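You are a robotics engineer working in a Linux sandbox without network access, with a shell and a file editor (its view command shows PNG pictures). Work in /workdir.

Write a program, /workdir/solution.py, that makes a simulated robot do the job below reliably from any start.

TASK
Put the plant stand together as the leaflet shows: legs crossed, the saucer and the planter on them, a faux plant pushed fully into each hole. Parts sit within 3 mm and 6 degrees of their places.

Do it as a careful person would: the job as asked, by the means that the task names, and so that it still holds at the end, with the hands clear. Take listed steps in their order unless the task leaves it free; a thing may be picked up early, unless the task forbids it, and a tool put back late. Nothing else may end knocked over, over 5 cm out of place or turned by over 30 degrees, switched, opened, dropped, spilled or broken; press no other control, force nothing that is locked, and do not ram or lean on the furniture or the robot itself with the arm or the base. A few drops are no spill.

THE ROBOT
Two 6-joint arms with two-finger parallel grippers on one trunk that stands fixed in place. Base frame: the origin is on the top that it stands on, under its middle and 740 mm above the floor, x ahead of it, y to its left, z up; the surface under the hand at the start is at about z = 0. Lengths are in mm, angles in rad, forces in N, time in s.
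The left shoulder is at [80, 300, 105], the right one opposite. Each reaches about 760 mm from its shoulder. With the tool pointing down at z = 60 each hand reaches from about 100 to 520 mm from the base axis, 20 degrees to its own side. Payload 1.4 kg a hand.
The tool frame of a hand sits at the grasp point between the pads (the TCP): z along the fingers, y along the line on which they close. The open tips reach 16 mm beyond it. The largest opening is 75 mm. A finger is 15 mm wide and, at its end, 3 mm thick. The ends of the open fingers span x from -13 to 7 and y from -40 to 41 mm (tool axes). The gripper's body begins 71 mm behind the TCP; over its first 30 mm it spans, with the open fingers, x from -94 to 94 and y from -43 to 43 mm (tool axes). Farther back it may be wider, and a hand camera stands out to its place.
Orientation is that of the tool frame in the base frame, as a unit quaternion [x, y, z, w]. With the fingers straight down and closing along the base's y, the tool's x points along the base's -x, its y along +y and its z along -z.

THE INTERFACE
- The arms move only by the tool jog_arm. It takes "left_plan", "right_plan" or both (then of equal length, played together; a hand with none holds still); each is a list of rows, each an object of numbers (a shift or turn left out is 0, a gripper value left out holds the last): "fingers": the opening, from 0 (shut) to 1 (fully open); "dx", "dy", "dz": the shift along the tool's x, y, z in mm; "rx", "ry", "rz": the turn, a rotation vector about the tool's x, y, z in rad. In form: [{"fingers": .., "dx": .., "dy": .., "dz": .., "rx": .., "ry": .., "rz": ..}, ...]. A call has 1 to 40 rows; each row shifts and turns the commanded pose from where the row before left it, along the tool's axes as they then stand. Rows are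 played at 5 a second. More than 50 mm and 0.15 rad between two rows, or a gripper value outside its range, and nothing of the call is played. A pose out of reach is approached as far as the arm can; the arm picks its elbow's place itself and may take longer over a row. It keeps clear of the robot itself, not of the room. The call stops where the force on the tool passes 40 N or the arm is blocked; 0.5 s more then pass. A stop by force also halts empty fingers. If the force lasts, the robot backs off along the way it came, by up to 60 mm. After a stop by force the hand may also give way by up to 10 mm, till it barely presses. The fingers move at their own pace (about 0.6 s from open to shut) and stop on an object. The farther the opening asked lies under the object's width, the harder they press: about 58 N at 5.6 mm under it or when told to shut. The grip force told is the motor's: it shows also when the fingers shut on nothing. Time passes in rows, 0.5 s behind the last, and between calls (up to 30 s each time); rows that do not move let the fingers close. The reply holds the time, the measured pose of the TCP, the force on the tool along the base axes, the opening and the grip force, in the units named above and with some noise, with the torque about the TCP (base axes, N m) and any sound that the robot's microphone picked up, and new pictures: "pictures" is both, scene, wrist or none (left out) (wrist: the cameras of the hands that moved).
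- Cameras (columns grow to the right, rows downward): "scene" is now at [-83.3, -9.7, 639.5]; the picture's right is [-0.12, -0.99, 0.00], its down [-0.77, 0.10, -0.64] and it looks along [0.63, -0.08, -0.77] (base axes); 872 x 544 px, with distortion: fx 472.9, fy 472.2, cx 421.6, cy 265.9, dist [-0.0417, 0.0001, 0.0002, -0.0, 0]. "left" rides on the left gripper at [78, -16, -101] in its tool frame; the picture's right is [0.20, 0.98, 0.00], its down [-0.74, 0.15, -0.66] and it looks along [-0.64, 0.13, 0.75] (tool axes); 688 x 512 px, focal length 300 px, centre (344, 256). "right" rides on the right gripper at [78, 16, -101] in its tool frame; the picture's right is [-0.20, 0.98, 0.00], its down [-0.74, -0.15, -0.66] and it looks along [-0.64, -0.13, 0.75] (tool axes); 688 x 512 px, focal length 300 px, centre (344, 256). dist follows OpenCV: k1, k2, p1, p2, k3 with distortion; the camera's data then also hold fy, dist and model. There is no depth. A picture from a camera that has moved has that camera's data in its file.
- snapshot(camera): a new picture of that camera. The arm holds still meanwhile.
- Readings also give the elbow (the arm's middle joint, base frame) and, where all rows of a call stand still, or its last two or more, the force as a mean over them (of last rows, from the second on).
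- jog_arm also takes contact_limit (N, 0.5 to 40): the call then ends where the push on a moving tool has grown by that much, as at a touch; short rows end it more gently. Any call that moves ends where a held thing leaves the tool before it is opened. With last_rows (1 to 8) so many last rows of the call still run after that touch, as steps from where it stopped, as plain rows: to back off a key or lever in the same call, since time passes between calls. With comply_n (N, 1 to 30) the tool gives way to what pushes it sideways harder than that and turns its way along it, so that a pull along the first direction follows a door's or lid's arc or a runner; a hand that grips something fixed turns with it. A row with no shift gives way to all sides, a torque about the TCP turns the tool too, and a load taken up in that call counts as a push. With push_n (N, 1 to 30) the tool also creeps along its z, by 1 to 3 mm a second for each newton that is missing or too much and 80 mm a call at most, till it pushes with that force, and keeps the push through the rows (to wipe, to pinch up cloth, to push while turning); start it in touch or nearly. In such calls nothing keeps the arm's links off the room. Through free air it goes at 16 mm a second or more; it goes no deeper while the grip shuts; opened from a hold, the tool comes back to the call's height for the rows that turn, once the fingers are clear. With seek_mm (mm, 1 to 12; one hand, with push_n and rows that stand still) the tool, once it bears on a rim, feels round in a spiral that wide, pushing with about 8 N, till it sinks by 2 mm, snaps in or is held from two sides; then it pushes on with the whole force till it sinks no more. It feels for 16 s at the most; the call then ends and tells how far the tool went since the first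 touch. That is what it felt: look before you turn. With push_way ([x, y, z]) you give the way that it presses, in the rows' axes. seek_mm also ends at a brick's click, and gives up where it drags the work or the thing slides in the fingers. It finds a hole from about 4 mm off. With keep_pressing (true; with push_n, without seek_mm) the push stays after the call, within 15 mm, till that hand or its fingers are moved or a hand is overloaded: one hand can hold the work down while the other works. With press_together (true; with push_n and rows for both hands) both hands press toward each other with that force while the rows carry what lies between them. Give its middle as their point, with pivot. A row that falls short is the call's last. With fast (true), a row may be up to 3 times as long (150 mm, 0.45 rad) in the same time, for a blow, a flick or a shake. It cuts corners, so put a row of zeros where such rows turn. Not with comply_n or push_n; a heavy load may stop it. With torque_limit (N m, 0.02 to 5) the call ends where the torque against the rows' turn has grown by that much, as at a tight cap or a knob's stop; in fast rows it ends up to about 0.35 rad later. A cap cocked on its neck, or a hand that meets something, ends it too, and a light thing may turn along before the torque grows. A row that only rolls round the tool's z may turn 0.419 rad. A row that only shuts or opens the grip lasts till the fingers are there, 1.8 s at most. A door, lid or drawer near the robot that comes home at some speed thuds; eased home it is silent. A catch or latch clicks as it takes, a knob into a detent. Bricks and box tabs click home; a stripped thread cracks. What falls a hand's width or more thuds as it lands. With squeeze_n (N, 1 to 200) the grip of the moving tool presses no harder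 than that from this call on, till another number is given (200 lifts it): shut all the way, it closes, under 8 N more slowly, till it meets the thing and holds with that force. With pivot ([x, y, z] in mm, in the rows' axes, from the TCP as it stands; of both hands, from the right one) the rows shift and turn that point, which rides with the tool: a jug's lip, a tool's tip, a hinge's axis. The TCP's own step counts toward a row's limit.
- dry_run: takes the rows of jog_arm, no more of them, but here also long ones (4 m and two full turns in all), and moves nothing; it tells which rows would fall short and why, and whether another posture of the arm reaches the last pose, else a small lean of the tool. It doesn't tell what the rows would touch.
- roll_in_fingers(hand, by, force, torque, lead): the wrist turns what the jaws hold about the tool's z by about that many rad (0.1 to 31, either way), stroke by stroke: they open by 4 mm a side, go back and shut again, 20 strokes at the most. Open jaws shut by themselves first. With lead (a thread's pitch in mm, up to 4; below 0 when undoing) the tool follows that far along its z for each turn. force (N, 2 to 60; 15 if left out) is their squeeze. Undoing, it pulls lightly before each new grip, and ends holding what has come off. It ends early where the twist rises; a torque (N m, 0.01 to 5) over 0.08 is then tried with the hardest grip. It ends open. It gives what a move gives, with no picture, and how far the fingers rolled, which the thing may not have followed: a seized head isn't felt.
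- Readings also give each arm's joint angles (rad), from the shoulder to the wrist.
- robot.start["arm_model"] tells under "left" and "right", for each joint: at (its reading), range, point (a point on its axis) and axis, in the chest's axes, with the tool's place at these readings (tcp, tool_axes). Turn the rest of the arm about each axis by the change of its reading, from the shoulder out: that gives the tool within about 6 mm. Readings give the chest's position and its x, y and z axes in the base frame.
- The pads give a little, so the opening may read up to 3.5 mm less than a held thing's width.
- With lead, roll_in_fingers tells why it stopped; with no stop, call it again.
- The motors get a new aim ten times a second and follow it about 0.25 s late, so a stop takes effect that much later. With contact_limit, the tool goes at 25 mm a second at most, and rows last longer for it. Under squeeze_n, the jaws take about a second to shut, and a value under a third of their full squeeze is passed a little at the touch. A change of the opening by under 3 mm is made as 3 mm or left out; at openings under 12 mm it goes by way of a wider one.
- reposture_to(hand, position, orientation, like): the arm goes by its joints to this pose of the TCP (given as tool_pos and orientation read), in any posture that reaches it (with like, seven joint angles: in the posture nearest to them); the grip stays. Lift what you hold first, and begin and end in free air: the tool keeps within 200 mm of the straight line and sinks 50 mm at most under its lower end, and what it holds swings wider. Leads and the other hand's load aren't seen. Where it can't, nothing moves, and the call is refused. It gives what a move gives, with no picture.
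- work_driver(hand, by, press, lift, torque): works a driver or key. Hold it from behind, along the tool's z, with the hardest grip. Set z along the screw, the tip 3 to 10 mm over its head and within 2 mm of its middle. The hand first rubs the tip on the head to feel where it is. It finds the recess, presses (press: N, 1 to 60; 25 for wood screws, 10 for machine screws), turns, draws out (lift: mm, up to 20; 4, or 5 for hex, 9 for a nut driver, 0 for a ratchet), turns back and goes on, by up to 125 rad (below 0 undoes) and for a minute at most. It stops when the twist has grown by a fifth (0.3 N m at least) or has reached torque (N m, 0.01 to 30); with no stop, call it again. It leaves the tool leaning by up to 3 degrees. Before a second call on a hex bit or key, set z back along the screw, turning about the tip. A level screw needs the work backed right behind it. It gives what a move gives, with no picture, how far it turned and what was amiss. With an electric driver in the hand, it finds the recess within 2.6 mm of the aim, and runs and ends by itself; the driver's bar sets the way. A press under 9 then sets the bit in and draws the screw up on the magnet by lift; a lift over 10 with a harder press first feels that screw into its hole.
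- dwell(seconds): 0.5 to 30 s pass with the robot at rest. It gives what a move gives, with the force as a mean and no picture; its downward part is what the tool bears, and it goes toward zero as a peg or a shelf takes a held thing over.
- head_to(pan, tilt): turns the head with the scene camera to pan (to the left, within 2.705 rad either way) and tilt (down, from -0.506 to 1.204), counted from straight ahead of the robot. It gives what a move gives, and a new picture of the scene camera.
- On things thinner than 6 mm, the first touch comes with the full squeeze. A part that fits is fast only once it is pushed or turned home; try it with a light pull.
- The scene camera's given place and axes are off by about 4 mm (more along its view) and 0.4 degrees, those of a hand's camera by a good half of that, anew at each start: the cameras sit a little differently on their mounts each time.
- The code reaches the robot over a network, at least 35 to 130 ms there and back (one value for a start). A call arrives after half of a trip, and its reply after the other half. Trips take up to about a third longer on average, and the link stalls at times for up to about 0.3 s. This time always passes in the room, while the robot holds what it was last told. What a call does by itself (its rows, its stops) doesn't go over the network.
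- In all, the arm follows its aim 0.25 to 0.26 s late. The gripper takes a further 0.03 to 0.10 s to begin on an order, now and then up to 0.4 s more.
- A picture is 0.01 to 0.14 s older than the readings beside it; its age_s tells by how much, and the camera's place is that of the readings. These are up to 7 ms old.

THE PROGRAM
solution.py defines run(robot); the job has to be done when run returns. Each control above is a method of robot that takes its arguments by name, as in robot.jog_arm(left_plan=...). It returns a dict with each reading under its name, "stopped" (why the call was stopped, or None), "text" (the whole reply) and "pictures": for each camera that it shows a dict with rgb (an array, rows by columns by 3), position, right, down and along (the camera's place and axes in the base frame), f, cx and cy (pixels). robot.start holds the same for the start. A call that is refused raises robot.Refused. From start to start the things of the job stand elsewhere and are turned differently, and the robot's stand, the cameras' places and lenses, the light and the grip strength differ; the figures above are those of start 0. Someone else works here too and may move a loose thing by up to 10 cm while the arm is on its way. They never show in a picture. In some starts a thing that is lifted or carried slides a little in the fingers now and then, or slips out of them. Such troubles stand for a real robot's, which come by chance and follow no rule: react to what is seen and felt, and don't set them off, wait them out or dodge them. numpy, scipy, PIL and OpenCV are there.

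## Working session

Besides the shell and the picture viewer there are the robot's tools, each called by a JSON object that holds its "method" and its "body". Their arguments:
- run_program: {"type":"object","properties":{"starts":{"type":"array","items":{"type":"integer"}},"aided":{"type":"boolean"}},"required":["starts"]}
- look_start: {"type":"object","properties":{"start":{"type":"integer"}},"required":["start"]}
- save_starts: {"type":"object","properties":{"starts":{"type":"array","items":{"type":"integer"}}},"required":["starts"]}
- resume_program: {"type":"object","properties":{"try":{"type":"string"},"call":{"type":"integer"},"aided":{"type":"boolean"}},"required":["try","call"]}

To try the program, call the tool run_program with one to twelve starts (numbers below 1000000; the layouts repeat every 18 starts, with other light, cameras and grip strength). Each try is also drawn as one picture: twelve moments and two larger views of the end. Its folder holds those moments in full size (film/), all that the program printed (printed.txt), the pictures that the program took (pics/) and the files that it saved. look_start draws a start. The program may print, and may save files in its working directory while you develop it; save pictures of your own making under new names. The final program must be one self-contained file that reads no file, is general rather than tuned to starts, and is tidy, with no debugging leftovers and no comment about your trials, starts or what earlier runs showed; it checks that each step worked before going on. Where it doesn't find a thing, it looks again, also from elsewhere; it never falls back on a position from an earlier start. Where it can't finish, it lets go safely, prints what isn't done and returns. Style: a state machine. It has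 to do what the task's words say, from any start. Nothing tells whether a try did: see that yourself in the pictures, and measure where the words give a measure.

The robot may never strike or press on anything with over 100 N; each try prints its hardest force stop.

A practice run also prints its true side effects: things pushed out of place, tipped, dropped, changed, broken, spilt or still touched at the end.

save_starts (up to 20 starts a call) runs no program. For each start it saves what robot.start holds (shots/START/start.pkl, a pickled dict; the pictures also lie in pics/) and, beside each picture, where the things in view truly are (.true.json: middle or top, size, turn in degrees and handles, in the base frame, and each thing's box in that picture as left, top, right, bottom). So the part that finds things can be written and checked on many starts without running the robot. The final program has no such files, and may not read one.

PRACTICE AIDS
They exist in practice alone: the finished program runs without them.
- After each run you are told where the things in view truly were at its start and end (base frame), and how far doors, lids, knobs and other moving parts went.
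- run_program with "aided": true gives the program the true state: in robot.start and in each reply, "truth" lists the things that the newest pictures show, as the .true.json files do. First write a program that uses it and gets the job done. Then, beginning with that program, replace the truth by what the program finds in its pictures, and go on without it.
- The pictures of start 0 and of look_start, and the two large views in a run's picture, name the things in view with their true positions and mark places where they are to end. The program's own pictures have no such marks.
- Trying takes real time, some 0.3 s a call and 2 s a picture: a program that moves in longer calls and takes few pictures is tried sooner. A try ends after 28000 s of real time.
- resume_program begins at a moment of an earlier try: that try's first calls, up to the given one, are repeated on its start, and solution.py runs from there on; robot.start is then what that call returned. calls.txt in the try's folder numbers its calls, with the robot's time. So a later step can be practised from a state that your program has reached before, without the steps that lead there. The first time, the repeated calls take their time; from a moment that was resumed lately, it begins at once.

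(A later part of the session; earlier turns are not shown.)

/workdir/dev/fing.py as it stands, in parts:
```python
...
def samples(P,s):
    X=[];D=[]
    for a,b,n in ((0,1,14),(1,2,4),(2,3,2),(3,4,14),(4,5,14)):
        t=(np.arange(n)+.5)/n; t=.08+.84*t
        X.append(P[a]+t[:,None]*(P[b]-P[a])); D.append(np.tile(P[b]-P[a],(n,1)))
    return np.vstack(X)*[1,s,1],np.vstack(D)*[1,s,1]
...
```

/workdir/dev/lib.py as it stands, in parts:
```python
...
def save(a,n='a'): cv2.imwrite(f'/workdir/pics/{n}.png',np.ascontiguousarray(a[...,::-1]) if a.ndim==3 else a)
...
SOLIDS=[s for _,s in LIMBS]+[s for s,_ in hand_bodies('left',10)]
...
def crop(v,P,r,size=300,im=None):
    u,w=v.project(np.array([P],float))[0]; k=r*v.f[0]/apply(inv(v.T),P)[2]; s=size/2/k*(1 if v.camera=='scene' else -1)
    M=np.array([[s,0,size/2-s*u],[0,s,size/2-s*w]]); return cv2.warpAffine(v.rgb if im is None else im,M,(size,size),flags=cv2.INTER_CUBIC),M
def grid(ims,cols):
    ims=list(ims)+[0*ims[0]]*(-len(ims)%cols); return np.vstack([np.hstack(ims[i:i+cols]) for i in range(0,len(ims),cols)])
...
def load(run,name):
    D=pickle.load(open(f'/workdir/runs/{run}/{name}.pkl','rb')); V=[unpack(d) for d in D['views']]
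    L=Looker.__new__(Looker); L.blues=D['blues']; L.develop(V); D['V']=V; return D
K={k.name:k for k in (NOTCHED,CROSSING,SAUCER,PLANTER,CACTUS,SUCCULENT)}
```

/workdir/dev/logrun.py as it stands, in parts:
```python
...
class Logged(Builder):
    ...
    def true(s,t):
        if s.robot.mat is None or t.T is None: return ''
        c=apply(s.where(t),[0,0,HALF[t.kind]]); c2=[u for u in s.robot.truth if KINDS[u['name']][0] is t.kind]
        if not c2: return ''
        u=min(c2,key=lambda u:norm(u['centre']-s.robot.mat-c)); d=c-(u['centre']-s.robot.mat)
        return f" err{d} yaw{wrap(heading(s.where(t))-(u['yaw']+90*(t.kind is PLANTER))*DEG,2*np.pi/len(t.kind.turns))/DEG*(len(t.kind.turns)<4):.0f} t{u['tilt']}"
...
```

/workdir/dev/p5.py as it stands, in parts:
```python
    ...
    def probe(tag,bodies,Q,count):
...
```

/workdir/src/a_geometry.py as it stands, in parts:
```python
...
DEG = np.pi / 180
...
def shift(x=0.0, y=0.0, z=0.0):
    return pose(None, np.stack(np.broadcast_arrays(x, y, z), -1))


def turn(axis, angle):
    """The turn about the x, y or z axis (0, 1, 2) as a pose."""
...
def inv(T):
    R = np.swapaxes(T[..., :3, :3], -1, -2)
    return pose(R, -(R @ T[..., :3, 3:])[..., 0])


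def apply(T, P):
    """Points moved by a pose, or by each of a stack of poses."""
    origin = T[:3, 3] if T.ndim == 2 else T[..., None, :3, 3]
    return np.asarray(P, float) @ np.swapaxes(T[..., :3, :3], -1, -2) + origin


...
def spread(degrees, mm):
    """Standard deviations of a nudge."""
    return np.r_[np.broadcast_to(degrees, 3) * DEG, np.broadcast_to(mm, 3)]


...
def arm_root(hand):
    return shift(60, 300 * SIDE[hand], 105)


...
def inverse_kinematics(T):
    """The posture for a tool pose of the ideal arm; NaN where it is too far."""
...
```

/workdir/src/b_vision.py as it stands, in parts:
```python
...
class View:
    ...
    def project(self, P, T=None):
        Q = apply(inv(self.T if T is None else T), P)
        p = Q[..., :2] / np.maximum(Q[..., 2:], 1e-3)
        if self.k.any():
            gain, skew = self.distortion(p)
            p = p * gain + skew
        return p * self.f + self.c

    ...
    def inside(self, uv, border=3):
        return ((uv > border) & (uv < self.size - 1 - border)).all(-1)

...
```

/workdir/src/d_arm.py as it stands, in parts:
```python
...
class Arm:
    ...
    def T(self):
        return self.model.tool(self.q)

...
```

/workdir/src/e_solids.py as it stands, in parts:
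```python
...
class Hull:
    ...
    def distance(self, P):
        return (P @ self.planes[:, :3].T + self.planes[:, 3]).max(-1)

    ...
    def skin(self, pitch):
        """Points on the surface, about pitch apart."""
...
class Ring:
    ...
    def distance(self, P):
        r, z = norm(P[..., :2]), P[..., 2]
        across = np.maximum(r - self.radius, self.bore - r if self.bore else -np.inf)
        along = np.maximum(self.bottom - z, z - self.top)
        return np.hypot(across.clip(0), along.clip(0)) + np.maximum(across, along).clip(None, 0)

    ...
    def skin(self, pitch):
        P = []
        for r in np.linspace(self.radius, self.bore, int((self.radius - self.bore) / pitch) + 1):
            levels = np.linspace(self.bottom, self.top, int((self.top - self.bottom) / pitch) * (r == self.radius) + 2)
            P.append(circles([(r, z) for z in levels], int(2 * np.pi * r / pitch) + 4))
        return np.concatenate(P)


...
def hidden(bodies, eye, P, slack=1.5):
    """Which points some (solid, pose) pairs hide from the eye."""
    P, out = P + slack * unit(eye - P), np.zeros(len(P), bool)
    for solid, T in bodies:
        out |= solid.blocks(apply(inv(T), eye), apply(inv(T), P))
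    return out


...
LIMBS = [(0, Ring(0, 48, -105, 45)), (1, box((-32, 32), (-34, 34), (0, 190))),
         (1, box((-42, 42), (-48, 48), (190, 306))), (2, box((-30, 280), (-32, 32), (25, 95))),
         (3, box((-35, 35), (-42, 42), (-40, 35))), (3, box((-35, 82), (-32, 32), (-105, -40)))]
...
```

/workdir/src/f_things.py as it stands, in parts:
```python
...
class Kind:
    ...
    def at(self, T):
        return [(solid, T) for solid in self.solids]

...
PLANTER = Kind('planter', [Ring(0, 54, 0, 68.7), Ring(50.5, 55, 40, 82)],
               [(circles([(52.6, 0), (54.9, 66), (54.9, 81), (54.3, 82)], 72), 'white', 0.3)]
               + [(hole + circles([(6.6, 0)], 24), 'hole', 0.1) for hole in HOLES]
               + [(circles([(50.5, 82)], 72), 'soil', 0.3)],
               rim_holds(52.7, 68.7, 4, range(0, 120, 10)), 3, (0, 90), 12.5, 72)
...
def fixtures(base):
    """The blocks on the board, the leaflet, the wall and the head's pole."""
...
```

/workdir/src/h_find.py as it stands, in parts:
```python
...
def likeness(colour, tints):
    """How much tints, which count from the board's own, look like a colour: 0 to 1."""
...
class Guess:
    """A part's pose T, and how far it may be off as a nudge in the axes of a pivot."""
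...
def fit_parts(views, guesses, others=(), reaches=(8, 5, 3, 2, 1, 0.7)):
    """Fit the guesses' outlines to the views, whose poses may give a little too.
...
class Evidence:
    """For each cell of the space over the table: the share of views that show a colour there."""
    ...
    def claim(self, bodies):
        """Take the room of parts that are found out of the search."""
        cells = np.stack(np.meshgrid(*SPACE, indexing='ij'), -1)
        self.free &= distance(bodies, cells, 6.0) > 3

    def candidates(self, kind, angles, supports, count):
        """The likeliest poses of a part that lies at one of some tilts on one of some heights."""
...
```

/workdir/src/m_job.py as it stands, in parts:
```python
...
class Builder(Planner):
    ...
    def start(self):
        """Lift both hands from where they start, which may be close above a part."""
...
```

```bash
cd /workdir/dev; export OMP_NUM_THREADS=1 OPENBLAS_NUM_THREADS=1; python - <<'E'
import pickle,numpy as np,collections
np.set_printoptions(precision=2,suppress=True,linewidth=170)
o=pickle.load(open('../runs/022_start0/probe.pkl','rb'))
for x in o:
    if 'every' not in x[5]: print(x[0],round(x[1],1),round(x[2],1),x[3],x[5][35:120])
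for tag in ('pole','rest','hand'):
    d=np.array([(x[1],x[2]) for x in o if x[0]==tag and 'every' in x[5]]); print(tag,len(d),np.sort(d[:,0])[:10],np.sort(d[:,1])[:10])
E
grep -n -m12 -B3 -A2 REPLY ../runs/021_start0/log.txt | cut -c1-330 | head -40
```

```text
pole 13.2 6.7 [-1.93 -0.23  1.19 -1.49  1.29 -0.59] row 1: the arm would meet the robot's body; short by 140.0 mm and 0.785 rad; another 
pole 19.7 71.4 [-1.63 -0.79  1.38 -1.64  0.47 -0.52] row 1: the arm would meet the robot's body; short by 172.0 mm and 0.768 rad; another 
pole 51.2 90.0 [-1.01 -0.94  1.26 -1.41 -0.52 -0.14] row 1: the arm would meet the robot's body; short by 125.0 mm and 0.541 rad; no clear
rest 2.5 67.4 [-1.2   0.91 -0.42 -1.35 -0.81  1.57] row 1: the arm would meet the other arm; short by 15.0 mm and 0.035 rad; no clear pos
rest 60.4 90.0 [-0.99  0.75 -0.67 -0.21 -0.46  1.69] row 1: joint 4 at its end (1 is at the shoulder); short by 382.0 mm and 0.995 rad; an
hand -3.8 -0.8 [-0.76  0.22  0.12 -1.35 -0.03  0.32] row 1: the arm would meet the other arm; short by 21.0 mm and 0.035 rad; no clear pos
hand -1.2 -4.5 [-0.81 -0.07  0.53 -1.36  0.37 -1.67] row 1: the arm would meet the other arm; short by 29.0 mm and 0.209 rad; no clear pos
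hand 5.5 -4.6 [-0.92  0.06  0.21 -0.4   0.3   1.03] row 1: the arm would meet the other arm; short by 66.0 mm and 0.105 rad; no clear pos
hand 25.0 0.8 [-0.74  0.63 -0.52 -0.29  0.42 -0.48] row 1: the arm would meet the other arm; short by 13.0 mm and 0.052 rad; no clear pos
pole 67 [-1.3  -0.56  1.08  5.37  5.49  7.76  8.3   9.11 11.35 14.34] [-2.16 -0.74 14.04 15.4  17.94 18.85 20.02 22.52 22.75 24.54]
rest 68 [ 8.07  8.79  8.79 14.01 14.33 18.3  18.59 23.35 23.95 24.79] [25.26 25.31 30.84 31.97 36.69 44.13 45.25 46.65 47.07 47.39]
hand 86 [-4.98 -3.73 -3.56 -3.09 -3.04 -3.   -2.9  -2.37 -1.94 -1.87] [ 3.63  6.6  10.11 11.43 11.54 14.18 15.09 17.57 17.84 20.06]
104-approach 508s call245 succ l w21.6 
105-  look37 call250 ls 0 0 0 0 88 81 0 succ [-243.3 -203.6   22.3] t0.6 err[ 0.7 -0.6 -0.7] yaw0 t0
106-  look38 call253 ls 0 0 0 0 88 33 0 succ [-243.2 -204.    22.4] t0.6 err[ 0.8 -1.  -0.6] yaw0 t0
107:   REPLY 254 ['clock: 527.8', "left hand out of reach, approached as far as the arm can: row 1 (row 1: the arm would meet the robot's body; short by 9.0 mm and 0.035 rad)", "left joints allow a turn about the tool's z of: [1.92, -2.269]"]
108-  TROUBLE Trouble('the left arm was stopped: out of reach')
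109-recover 528s call254 succ l w61.6 
--
111-approach 530s call256 succ l w61.6 
112-  look39 call260 ls 0 0 0 0 87 77 0 succ [-243.6 -203.8   22.5] t0.7 err[ 0.4 -0.8 -0.5] yaw0 t0
113-  look40 call263 ls 0 0 0 0 86 0 0 succ [-244.  -204.1   22.5] t0.6 err[ 0.  -1.1 -0.5] yaw0 t0
114:   REPLY 264 ['clock: 542.1', 'left hand out of reach, approached as far as the arm can: row 1 (row 1: the arm would meet the other arm; short by 9.0 mm and 0.035 rad)', "left joints allow a turn about the tool's z of: [1.92, -2.269]"]
115-  TROUBLE Trouble('the left arm was stopped: out of reach')
116-recover 542s call264 succ l w61.6 
--
118-approach 548s call267 succ l w61.6 
119-  look41 call271 ls 0 0 0 0 89 78 0 succ [-243.4 -204.1   22.6] t0.7 err[ 0.6 -1.1 -0.4] yaw0 t0
120-  look42 call274 ls 0 0 0 0 84 38 0 succ [-243.3 -203.8   22.6] t0.6 err[ 0.7 -0.8 -0.4] yaw-0 t0
121:   REPLY 275 ['clock: 561.4', 'left hand out of reach, approached as far as the arm can: row 1 (row 1: the arm would meet the other arm; short by 14.0 mm and 0.035 rad)', "left joints allow a turn about the tool's z of: [1.745, -2.269]"]
122-  TROUBLE Trouble('the left arm was stopped: out of reach')
123-recover 561s call275 succ l w61.6 
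--
126-  look43 call281 ls 0 0 0 0 87 79 0 succ [-243.3 -203.9   22.7] t0.7 err[ 0.7 -0.9 -0.3] yaw-0 t0
127-  look44 call284 ls 0 0 0 0 87 35 0 succ [-243.6 -203.8   22.7] t0.7 err[ 0.4 -0.8 -0.3] yaw-0 t0
128-  settle [-0.3  0.  -0.9 -1.5 -2.   1. ] 3 [ 0.1 -0.7  0.2 -0.4 -0.8  0.6]
129:   REPLY 288 ['clock: 580.8', "left hand out of reach, approached as far as the arm can: row 5 (row 5: the arm would meet the robot's body; short by 7.0 mm and 0.0 rad)", "left joints allow a turn about the tool's z of: [0.0, -2.269]"]
130-  TROUBLE Trouble('the left arm was stopped: out of reach')
131-recover 581s call288 succ l w61.6 
--
134-  look45 call295 ls 0 0 0 0 87 78 0 succ [-244.3 -203.7   22.8] t0.7 err[-0.3 -0.7 -0.2] yaw-0 t0
135-  look46 call298 ls 0 0 0 0 89 46 0 succ [-243.6 -203.9   22.8] t0.7 err[ 0.4 -0.9 -0.2] yaw-0 t0
136-  settle [ 0.2  0.1 -0.8 -3.   0.1 -0. ] 4 [ 0.3 -0.7 -0.2 -1.2  0.5 -0.2]
137:   REPLY 303 ['clock: 603.6', "left hand out of reach, approached as far as the arm can: row 4 (row 4: the arm would meet the robot's body; short by 4.0 mm and 0.0 rad)", "left joints allow a turn about the tool's z of: [1.745, -2.269]"]
138-  TROUBLE Trouble('the left arm was stopped: out of reach')
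139-recover 604s call303 succ l w61.6 
--
142-  look47 call310 ls 0 0 0 0 86 78 0 succ [-243.5 -203.8   22.9] t0.7 err[ 0.5 -0.8 -0.1] yaw-0 t0
143-  look48 call313 ls 0 0 0 0 86 57 0 succ [-243.4 -203.8   22.8] t0.7 err[ 0.6 -0.8 -0.2] yaw-0 t0
144-  settle [-0.2 -0.3 -0.7 -0.9 -0.6  1.1] 2 [-0.2 -0.5  0.1 -0.7 -0.5  1. ]
145:   REPLY 316 ['clock: 623.3', "left hand out of reach, approached as far as the arm can: row 5 (row 5: the arm would meet the robot's body; short by 6.0 mm and 0.0 rad)", "left joints allow a turn about the tool's z of: [1.745, -2.269]"]
146-  TROUBLE Trouble('the left arm was stopped: out of reach')
```

```bash
cd /workdir/dev; export OMP_NUM_THREADS=1 OPENBLAS_NUM_THREADS=1; python - <<'E'
from lib import *
for nm in ('look038','look040','look044'):
    D=pickle.load(open(f'../runs/021_start0/{nm}.pkl','rb')); base=D['base']
    v=D['views'][-1]; rob=[(SOLIDS[i],T) for i,T in v['robot']]
    n=len(rob)//2; L,R=rob[:n],rob[n:]
    TL=D['tools'][0]; q=inverse_kinematics(inv(base@arm_root('left'))@TL)
    print(nm,'tool in base',(inv(base)@TL)[:3,3],(inv(base)@TL)[:3,2],'q',q)
    pole=fixtures(base)[-2:]
    for name,B in (('pole',pole[:1]),('foot',pole[1:]),('rightbase',R[:1]),('right rest',R[1:])):
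        print('  ',name,np.array([distance(B,apply(T,s.skin(10)),200.).min() for s,T in L]).round(0))
E
```

```text
look038 tool in base [ 130.09 -201.01   75.13] [-0.01 -0.35 -0.93] q [-1.42  0.81 -0.69 -0.48 -0.06 -0.16]
   pole [200.  94.  17.  28. 107. 136. 200. 200. 200. 199. 176. 165. 155. 151. 151. 166. 200. 116.  73.]
   foot [200. 174. 179. 200. 200. 200. 197. 197. 198. 200. 161. 160. 160. 162. 170. 200. 200. 154. 118.]
   rightbase [200. 200. 200. 147. 153.  90.  67.  57.  49.  50.  29.  11.   2.  14.  25.  49.  47.  92. 147.]
   right rest [200. 200. 200.  54.  42.  17.  46.  35.  40.  47.  42.  24.  -4.  -4.   1.  30.  18.  90. 146.]
look040 tool in base [ 130.63 -194.31   64.5 ] [-0.02 -0.33 -0.95] q [-1.42  0.82 -0.66 -0.48 -0.07 -0.17]
   pole [200.  94.  18.  29. 109. 136. 200. 200. 199. 196. 170. 160. 150. 146. 147. 165. 200. 115.  72.]
   foot [200. 174. 180. 200. 200. 200. 190. 190. 191. 194. 152. 150. 150. 153. 161. 199. 200. 147. 111.]
   rightbase [200. 200. 200. 139. 143.  81.  71.  59.  46.  46.  35.  16.  -3.   5.  16.  43.  37.  91. 151.]
   right rest [200. 200. 200.  53.  42.  26.  51.  34.  34.  45.  48.  30.   1.   1.   5.  32.  14.  93. 151.]
look044 tool in base [ 127.47 -194.92   64.16] [-0.04 -0.32 -0.95] q [-1.43  0.82 -0.66 -0.48 -0.09 -0.22]
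   pole [200.  94.  17.  28. 109. 135. 200. 200. 199. 197. 168. 157. 147. 144. 145. 164. 200. 117.  75.]
   foot [200. 174. 179. 200. 200. 200. 189. 189. 191. 195. 150. 148. 148. 150. 159. 198. 200. 149. 112.]
   rightbase [200. 200. 200. 138. 143.  81.  66.  54.  40.  40.  36.  18.  -0.   7.  16.  41.  36.  90. 153.]
   right rest [200. 200. 200.  53.  41.  26.  50.  32.  32.  40.  50.  32.   3.   3.   6.  32.  11.  93. 152.]
```

```bash
cd /workdir/runs; grep -n -B8 -A3 "left the tool" 021_start*/log.txt | cut -c1-260 | head -60; ls 021_start11 | head -30
```

```text
021_start11/log.txt-47-  look16 call140 ls 89 86 80 83 76 71 73 plan [ 79.8 215.3  40.5] t0.6 err[-0.2  0.3 -0.5] yaw-0 t0
021_start11/log.txt-48-  look17 call143 ls 89 86 75 85 73 71 72 plan [ 80.1 214.8  40.5] t0.7 err[ 0.1 -0.2 -0.5] yaw-0 t0
021_start11/log.txt-49-  settle [-0.5 -0.3 -0.3  0.6 -3.   2.4] 4 [ 0.8  0.2  0.1 -0.7  0.4  0.3]
021_start11/log.txt-50-  settle [ 0.2 -0.3 -0.1  0.1 -0.8  1.5] 1 [ 0.1  0.   0.1  0.1 -0.9 -0.2]
021_start11/log.txt-51-take_hold 320s call149 plan l w22.0 
021_start11/log.txt-52-decide 326s call151 plan l w3.8 
021_start11/log.txt-53-  look18 call153 ls 88 83 81 71 74 60 69 plan [ 76.4 219.4  91.2] t0.3 err[ 2.4  0.4 -1.8] yaw-1 t1
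021_start11/log.txt-54-carry 326s call153 plan l w3.8 
021_start11/log.txt:55:   REPLY 154 ['clock: 330.4', "left joints allow a turn about the tool's z of: [1.571, -2.618]", 'heard: thud', 'stopped in row 10 (left hand): the held thing left the tool; the commanded pose is now the measured one']
021_start11/log.txt:56:  TROUBLE Trouble('the left arm was stopped: stopped in row 10 (left hand): the held thing left the tool; the commanded pose is now the measured one')
021_start11/log.txt-57-recover 330s call154 plan l w0.0 
021_start11/log.txt-58-choose 333s call156 plan l w0.0 
021_start11/log.txt-59-survey 333s call156 plan l w0.0 
--
021_start6/log.txt-43-  look14 call121 ls 83 80 76 80 81 0 0 sauc [-79.  218.1   7.7] t0.3 err[ 0.   0.1 -0.3] yaw0 t0
021_start6/log.txt-44-  look15 call124 ls 83 80 80 86 81 0 0 sauc [-78.8 217.7   8. ] t0.3 err[ 0.2 -0.3  0. ] yaw-0 t0
021_start6/log.txt-45-  settle [ 0.5  1.6 -0.6 -2.2  0.6 -3. ] 4 [-0.6  0.3 -0.3 -0.1 -1.4  0. ]
021_start6/log.txt-46-  settle [-0.2  1.  -0.3 -3.1  0.  -3.6] 1 [-0.2 -0.3 -0.1 -0.2 -0.1  0.1]
021_start6/log.txt-47-take_hold 279s call130 sauc l w22.3 
021_start6/log.txt-48-decide 285s call132 sauc l w6.2 
021_start6/log.txt-49-  look16 call134 ls 82 81 89 87 80 0 0 sauc [-75.8 217.1  59.7] t3.2 err[ 0.2  0.1 -0.3] yaw-0 t3
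021_start6/log.txt-50-carry 286s call134 sauc l w6.2 
021_start6/log.txt:51:   REPLY 135 ['clock: 289.9', "left joints allow a turn about the tool's z of: [2.967, -1.396]", 'stopped in row 9 (left hand): the held thing left the tool; the commanded pose is now the measured one']
021_start6/log.txt:52:  TROUBLE Trouble('the left arm was stopped: stopped in row 9 (left hand): the held thing left the tool; the commanded pose is now the measured one')
021_start6/log.txt-53-recover 290s call135 sauc l w0.0 
021_start6/log.txt-54-choose 296s call138 sauc l w0.0 
021_start6/log.txt-55-survey 296s call138 sauc l w0.0 
calls.txt
film
film.png
log.txt
look000.pkl
look001.pkl
look002.pkl
look003.pkl
look004.pkl
look005.pkl
look006.pkl
look007.pkl
look008.pkl
look009.pkl
look010.pkl
look011.pkl
look012.pkl
look013.pkl
look014.pkl
look015.pkl
look016.pkl
look017.pkl
look018.pkl
look019.pkl
look020.pkl
look021.pkl
look022.pkl
pics
printed.txt
search000.pkl
```

```bash
cd /workdir/runs; grep -h -A3 -E "^seat.* (succ|cact)" 021_start8/log.txt 021_start0/log.txt 021_start1/log.txt 021_start4/log.txt | cut -c1-230 | head -40; grep -h heard 021_start*/log.txt | cut -c1-200 | sort | uniq -c | head
```

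```text
seat 569s call255 succ l w42.0 [0.5 0.4 0. ]
  press 12 [ 0.1  0.1  0.  -0.1 -0.1 -0. ]
  look39 call261 lrs 86 83 80 73 85 77 0 succ [-13.2  23.7 144.1] t0.4 err[-0.2  0.7 -0.9] yaw-0 t0 | plan [  1.4  -0.5 110.6] t0.4 err[ 0.4  0.5 -0.4] yaw-0 t0
release 576s call261 succ l w42.0 [0.8 0.6 0.5]
--
seat 664s call307 succ r w42.0 [0.4 0.1 0.1]
  press 12 [-0.1  0.2 -0.2 -0.1 -2.2 -0.3]
  look48 call313 rls 86 88 72 72 83 84 56 succ [-11.7 -24.6 145.5] t2.6 err[1.3 0.4 0.5] yaw-0 t0 | plan [  1.5  -1.7 109.5] t0.2 err[ 0.5 -0.7 -1.5] yaw-1 t0
  press 20 [-0.3  0.2  0.1 -1.4 -0.8 -1.1]
--
seat 773s call361 cact l w28.1 [0.1 0.9 0.3]
  press 12 [ 0.1  0.1  0.2  0.6  1.  -0.5]
  look58 call367 lrs 78 82 68 75 80 75 63 cact [ 28.8  -0.8 165.5] t2.2 err[-0.2 -0.8  0.5] yaw0 t0 | plan [  0.2  -1.1 110.5] t0.4 err[ 0.2 -0.1 -0.5] yaw0 t0
release 781s call367 cact l w28.1 [3.  0.5 2.5]
--
seat 832s call388 cact l w28.1 [1.6 1.1 1.2]
  press 12 [-0.1  0.1  0.   0.4  0.3 -0.3]
  look62 call394 lrs 89 86 73 82 75 81 66 cact [ 29.2   0.8 164.5] t1.5 err[ 0.2  0.8 -0.5] yaw0 t0 | plan [  0.7  -0.5 110.6] t0.1 err[ 0.7  0.5 -0.4] yaw0 t0
release 838s call394 cact l w28.1 [0.3 0.7 1.4]
      1    REPLY 154 ['clock: 330.4', "left joints allow a turn about the tool's z of: [1.571, -2.618]", 'heard: thud', 'stopped in row 10 (left hand): the held thing left the tool; the commanded pose is now 
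```

```bash
cd /workdir/runs; ls 021_start11/search* 021_start6/search*; grep -h -E "located|END" 021_start11/log.txt 021_start6/log.txt | cut -c1-250; tail -5 021_start11/calls.txt | cut -c1-200; python3 -c "
import json;d=json.load(open('/workdir/shots/0/pics/000_scene.true.json'));print([(t['name'],t['centre'],t.get('size')) for t in d['things']])"
```

```text
021_start11/search000.pkl
021_start11/search020.pkl
021_start11/search021.pkl
021_start11/search022.pkl
021_start11/search023.pkl
021_start6/search000.pkl
021_start6/search018.pkl
  located notc [ 0.3  0.  62.6] t0 | cros [  60.3 -200.    62.4] t0 | sauc [-119.8  173.     8.4] t0 | plan [ 80.2 215.   40.8] t1 | succ [-244.9 -177.    22.9] t0 | succ [-124.3 -384.4   22.4] t1 | cact [104.1 -17.2  14.5] t90
  located plan --
  located plan --
  located plan --
  located plan --
END 692.9 
  located notc [ 0.4  0.2 62.4] t0 | cros [  60.3 -199.9   62.5] t0 | sauc [-78.7 217.7   7.9] t1 | plan [ 89.3 113.3  40.6] t1 | succ [-222.7 -309.    22.7] t1 | succ [-202.7 -183.3   23. ] t1 | cact [ -10.4 -118.7   14.4] t90
  located sauc [-43.7 182.3   1.1] t1
END 360.6 [('notc', array([0.2, 0.1, 0.3])), ('cros', array([0.2, 0.8, 0.3])), ('sauc', array([187.4,  72.1,   0.9])), ('plan', array([145. ,  70.5,  48.7])), ('succ', array([393.3, 121.7,   0.4])), ('succ', array([246.9, 121.4,   0.6])), ('cact', ar
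264 680.7 s jog_arm
265 686.4 s jog_arm
266 687.2 s jog_arm
267 692.9 s jog_arm
268 692.9 s snapshot
[('crossing leg frame', [428.0, -197.0, 69.0], [155.0, 16.0, 125.0]), ('gilt saucer', [266.0, 264.0, 14.0], [120.0, 120.0, 16.0]), ('white planter', [435.0, 290.0, 47.0], [110.0, 110.0, 82.0]), ('faux cactus', [436.0, 11.0, 21.0], [29.0, 29.0, 98.0]), ('faux succulent', [256.0, -356.0, 29.0], [43.0, 43.0, 57.0]), ('faux succulent', [124.0, -200.0, 29.0], [43.0, 43.0, 57.0]), ('plant stand leaflet', [638.0, 262.0, 133.0], [420.0, 193.0, 265.0]), ('notched leg frame', [368.0, 3.0, 69.0], [155.0, 16.0, 125.0]), ('planter project board', [368.0, 3.0, 15.0], [600.0, 300.0, 30.0])]
```

```bash
cd /workdir/dev; export OMP_NUM_THREADS=1 OPENBLAS_NUM_THREADS=1; rm -f ../pics/a.png; python - <<'E'
from lib import *
st=pickle.load(open('/workdir/shots/0/start.pkl','rb')); print(list(st.keys()))
ims=[]
for nm in ('search020','search021','search022','search023'):
    D=load('021_start11',nm); V=D['V']; P=np.array([-179,293,49.])
    print(nm,[(v.camera[0],bool(v.inside(v.project(P[None]))[0] and apply(inv(v.T),P)[2]>0),bool(hidden(v.robot,v.T[:3,3],P[None])[0])) for v in V])
    for v in V:
        if v.inside(v.project(P[None]))[0] and apply(inv(v.T),P)[2]>0 and len(ims)<16:
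            ims.append(crop(v,P,130,240)[0]); ims.append(np.repeat((255*crop(v,P,130,240,likeness('white',v.tints).astype(np.float32))[0].clip(0,1)).astype(np.uint8)[...,None],3,2))
save(grid(ims,4))
E
```

```text
['stopped', 'text', 'clock', 'left_tool_pos', 'left_orientation', 'left_contact_force', 'left_wrist_torque', 'left_width', 'left_finger_force', 'left_joint angles', 'left_elbow', 'right_tool_pos', 'right_orientation', 'right_contact_force', 'right_wrist_torque', 'right_width', 'right_finger_force', 'right_joint angles', 'right_elbow', 'chest position', 'chest axes', 'head pan, tilt', 'pictures', 'arm_model']
search020 [('l', False, False), ('l', True, True), ('l', False, False), ('r', False, False), ('r', False, False), ('r', True, True), ('s', True, False)]
search021 [('l', False, False), ('l', True, False), ('l', False, False), ('l', False, False), ('l', False, False), ('l', False, False), ('l', False, False), ('l', False, False), ('r', False, False), ('r', False, False), ('r', False, False), ('r', True, False), ('r', True, True), ('r', False, True), ('r', False, False), ('s', True, False)]
search022 [('l', False, False), ('l', True, True), ('l', False, False), ('l', False, False), ('l', False, False), ('l', False, False), ('l', False, False), ('l', True, True), ('r', True, True), ('r', False, False), ('r', False, False), ('r', True, False), ('r', True, False), ('r', False, False), ('r', False, False), ('r', True, False), ('s', True, False)]
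search023 [('l', False, False), ('l', True, False), ('l', False, False), ('l', True, False), ('l', True, True), ('l', False, False), ('l', False, False), ('r', False, False), ('r', False, False), ('r', True, False), ('s', True, False)]
```

View /workdir/pics/a.png

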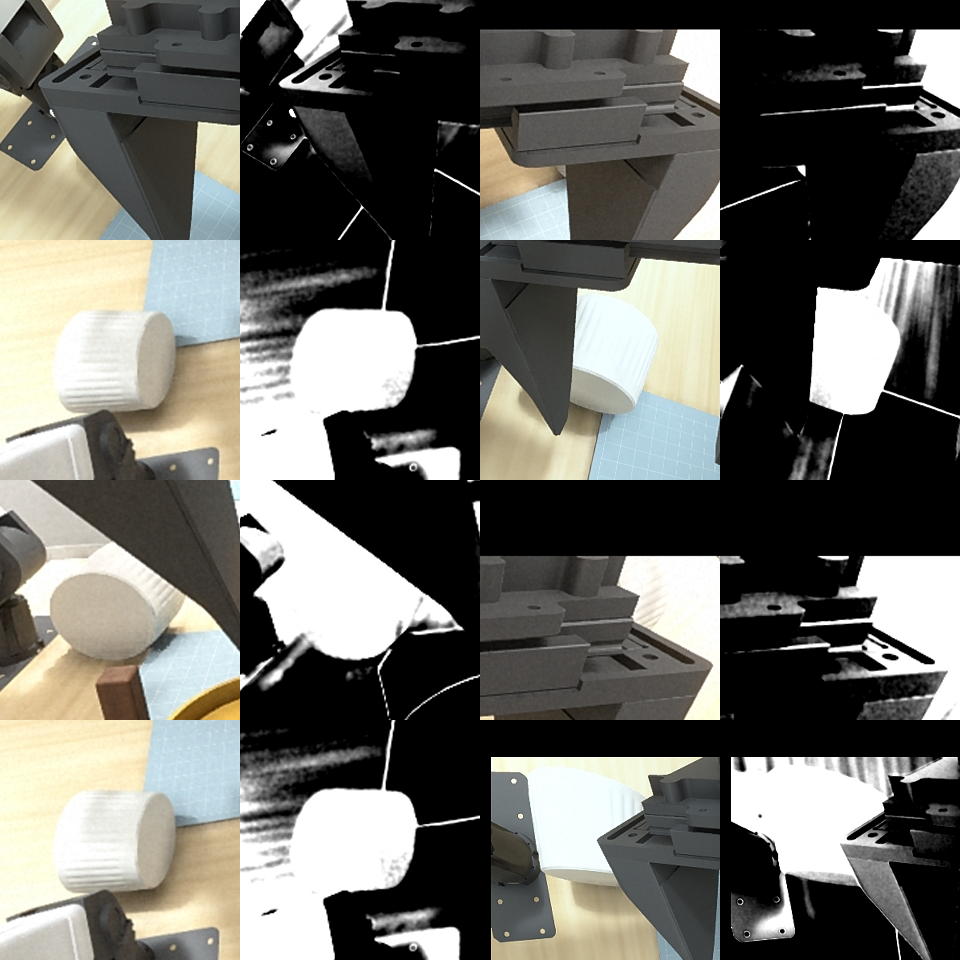

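```bash
cd /workdir/dev; export OMP_NUM_THREADS=1 OPENBLAS_NUM_THREADS=1; python - <<'E'
from lib import *
for nm in ('search020','search021','search023'):
    D=load('021_start11',nm); V=D['V']; fx=fixtures(D['base'])
    L=pickle.load(open('../runs/021_start11/look020.pkl','rb'))
    others=fx+[b for n,T,*_ in L['things'] if T is not None for b in K[n].at(T)]
    E=Evidence(V,others); E.claim(others[len(fx):])
    for angles,count in (((0,),2),((90,),4)):
        for T in E.candidates(PLANTER,angles,[-3],count):
            T0=T
            for reaches in ((8, 6, 4, 3), (4, 3, 2, 1)):
                g=Guess(PLANTER,T,shift(*apply(T,PLANTER.middle)),spread(12,6)); fit_parts(V,[g],others,reaches); T=g.T
            print(nm,apply(T0,PLANTER.middle),T0[:3,2],'->',apply(T,PLANTER.middle),T[:3,2],round(g.match,2),g.visible)
print([t for t in L['truth'] if 'planter' in t['name']], L['mat'])
E
```

```text
search020 [-80. 370.  38.] [0. 0. 1.] -> [-78.96 368.6   38.25] [-0.06 -0.15  0.99] 0.03 471
search020 [-235.  285.   38.] [0. 0. 1.] -> [-235.43  279.22   40.78] [-0.03  0.    1.  ] 0.15 155
search020 [-205.    300.     51.98] [-0.97  0.24  0.  ] -> [-200.89  295.41   49.6 ] [-0.97  0.23  0.02] 0.14 117
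search020 [-215.    285.     51.98] [-0.98 -0.17  0.  ] -> [-211.12  284.84   52.55] [-0.99 -0.09 -0.08] 0.15 107
search020 [-220.    280.     51.98] [-1.   -0.03  0.  ] -> [-219.64  284.34   52.85] [-0.99 -0.15  0.03] 0.14 115
search020 [-215.    310.     51.98] [-1.   -0.03  0.  ] -> [-209.5   302.46   44.96] [-0.99 -0.12 -0.06] 0.14 93
search021 [-200.  405.   38.] [0. 0. 1.] -> [-202.5   404.94   35.66] [ 0.01 -0.01  1.  ] 0.07 205
search021 [-185.  375.   38.] [0. 0. 1.] -> [-186.99  372.45   39.9 ] [-0.01 -0.06  1.  ] 0.07 278
search021 [-215.    305.     51.98] [-0.64 -0.77  0.  ] -> [-215.69  304.38   49.27] [-0.61 -0.79 -0.05] 0.13 227
search021 [-220.    285.     51.98] [-0.98 -0.17  0.  ] -> [-215.71  292.46   43.05] [-0.99 -0.07  0.1 ] 0.19 179
search021 [-220.    280.     51.98] [-1.   -0.03  0.  ] -> [-218.57  288.33   46.31] [-0.99 -0.11  0.07] 0.15 180
search021 [-220.    310.     51.98] [-0.53 -0.85  0.  ] -> [-220.26  306.67   54.21] [-0.64 -0.77 -0.1 ] 0.1 210
search023 [-255.  335.   38.] [0. 0. 1.] -> [-253.19  338.37   36.47] [-0.09 -0.11  0.99] 0.08 224
search023 [-275.  375.   38.] [0. 0. 1.] -> [-277.73  373.72   38.05] [0.13 0.02 0.99] 0.04 128
search023 [-265.    385.     51.98] [-0.98 -0.17  0.  ] -> [-261.86  381.41   48.22] [-0.99 -0.13  0.07] 0.04 81
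search023 [-265.    380.     51.98] [-1.   -0.03  0.  ] -> [-260.5   378.14   48.75] [-0.99 -0.1   0.04] 0.03 81
search023 [-250.    320.     51.98] [-0.64 -0.77  0.  ] -> [-244.16  326.68   48.43] [-0.7  -0.71 -0.01] 0.15 182
search023 [-260.    340.     51.98] [-0.41 -0.91  0.  ] -> [-263.57  341.59   44.94] [-0.48 -0.87  0.08] 0.11 145
[{'name': 'white planter', 'centre': [189.0, 296.0, 54.0], 'size': [110.0, 110.0, 82.0], 'yaw': -1.0, 'tilt': 87, 'foot_top_z': [-23.0, 132.0]}] [368.   3.   6.]
```

```bash
cd /workdir/dev; export OMP_NUM_THREADS=1 OPENBLAS_NUM_THREADS=1; python - <<'E'
from lib import *
PLANTER.samples=PLANTER.samples[:1]
for nm in ('search020','search021','search022','search023'):
    D=load('021_start11',nm); V=D['V']; fx=fixtures(D['base'])
    L=pickle.load(open('../runs/021_start11/look020.pkl','rb'))
    others=fx+[b for n,T,*_ in L['things'] if T is not None for b in K[n].at(T)]
    E=Evidence(V,others); E.claim(others[len(fx):]+[b for b in V[-1].robot if b[0] is LIMBS[0][1]])
    C=E.candidates(PLANTER,(90,),[-3],5)
    C.append(shift(-179,293,48)@turn(0,-87*DEG)@shift(z=-41))
    for T in C:
            T0=T
            for reaches in ((20,14,10,7),(8, 6, 4, 3), (4, 3, 2, 1)):
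                g=Guess(PLANTER,T,shift(*apply(T,PLANTER.middle)),spread([3,3,20],[12,12,2])); fit_parts(V,[g],others,reaches); T=g.T
            print(nm,apply(T0,PLANTER.middle),T0[:3,2],'->',apply(T,PLANTER.middle),T[:3,2],round(g.match,2),g.visible)
E
```

```text
search020 [-150.    450.     51.98] [-0.34  0.94  0.  ] -> [-143.25  457.38   53.32] [-0.04  1.    0.01] 0.06 126
search020 [-165.    455.     51.98] [ 0. -1.  0.] -> [-174.62  436.17   51.73] [-0.12 -0.99  0.01] 0.03 231
search020 [-150.    445.     51.98] [ 0.28 -0.96  0.  ] -> [-143.11  438.75   52.55] [-0.03 -1.   -0.03] 0.05 300
search020 [-130.    455.     51.98] [ 0. -1.  0.] -> [-137.87  440.03   52.18] [ 0.14 -0.99 -0.  ] 0.04 305
search020 [-150.    455.     51.98] [-0.21  0.98  0.  ] -> [-142.96  461.14   53.09] [-0.04  1.    0.01] 0.08 129
search020 [-179.  293.   48.] [0.   1.   0.05] -> [-177.89  295.45   47.5 ] [0.13 0.99 0.07] 0.61 70
search021 [-175.    305.     51.98] [ 0.98 -0.17  0.  ] -> [-179.71  293.72   49.55] [ 0.99 -0.13  0.05] 0.21 295
search021 [-175.    310.     51.98] [0.07 1.   0.  ] -> [-178.7   295.21   47.78] [0.12 0.99 0.05] 0.75 179
search021 [-180.    290.     51.98] [-0.14 -0.99  0.  ] -> [-178.12  298.09   48.52] [-0.16 -0.99  0.02] 0.24 469
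search021 [-180.    305.     51.98] [0.21 0.98 0.  ] -> [-178.68  295.19   47.76] [0.12 0.99 0.06] 0.75 179
search021 [-170.    300.     51.98] [0.99 0.1  0.  ] -> [-180.01  293.08   50.59] [ 0.99 -0.08  0.06] 0.23 291
search021 [-179.  293.   48.] [0.   1.   0.05] -> [-178.7   295.26   47.69] [0.12 0.99 0.06] 0.75 179
search022 [-170.    300.     51.98] [ 0.9  -0.44  0.  ] -> [-172.64  299.63   45.72] [ 0.99 -0.09 -0.08] 0.19 369
search022 [-170.    305.     51.98] [0.99 0.1  0.  ] -> [-177.76  297.07   45.08] [ 1.    0.05 -0.06] 0.18 320
search022 [-170.    300.     51.98] [ 0.98 -0.17  0.  ] -> [-176.69  298.21   45.  ] [ 1.    0.05 -0.03] 0.17 326
search022 [-180.    295.     51.98] [-0.14 -0.99  0.  ] -> [-178.87  294.52   50.3 ] [-0.16 -0.99 -0.05] 0.24 679
search022 [-165.    310.     51.98] [ 1.   -0.03  0.  ] -> [-176.71  298.17   44.95] [ 1.    0.05 -0.03] 0.17 327
search022 [-179.  293.   48.] [0.   1.   0.05] -> [-178.27  294.88   47.48] [0.12 0.99 0.06] 0.7 259
search023 [-180.    305.     51.98] [0.21 0.98 0.  ] -> [-178.21  294.18   47.79] [0.12 0.99 0.06] 0.75 231
search023 [-175.    300.     51.98] [0.07 1.   0.  ] -> [-178.21  294.17   47.78] [0.12 0.99 0.06] 0.74 231
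search023 [-175.    300.     51.98] [ 0.95 -0.31  0.  ] -> [-180.38  299.39   48.85] [ 0.97 -0.21  0.08] 0.19 393
search023 [-170.    305.     51.98] [ 0.9  -0.44  0.  ] -> [-180.38  299.37   48.82] [ 0.97 -0.21  0.08] 0.19 395
search023 [-170.    300.     51.98] [ 1.   -0.03  0.  ] -> [-180.78  298.26   48.64] [ 0.98 -0.16  0.09] 0.17 385
search023 [-179.  293.   48.] [0.   1.   0.05] -> [-178.2   294.19   47.83] [0.12 0.99 0.06] 0.74 233
```

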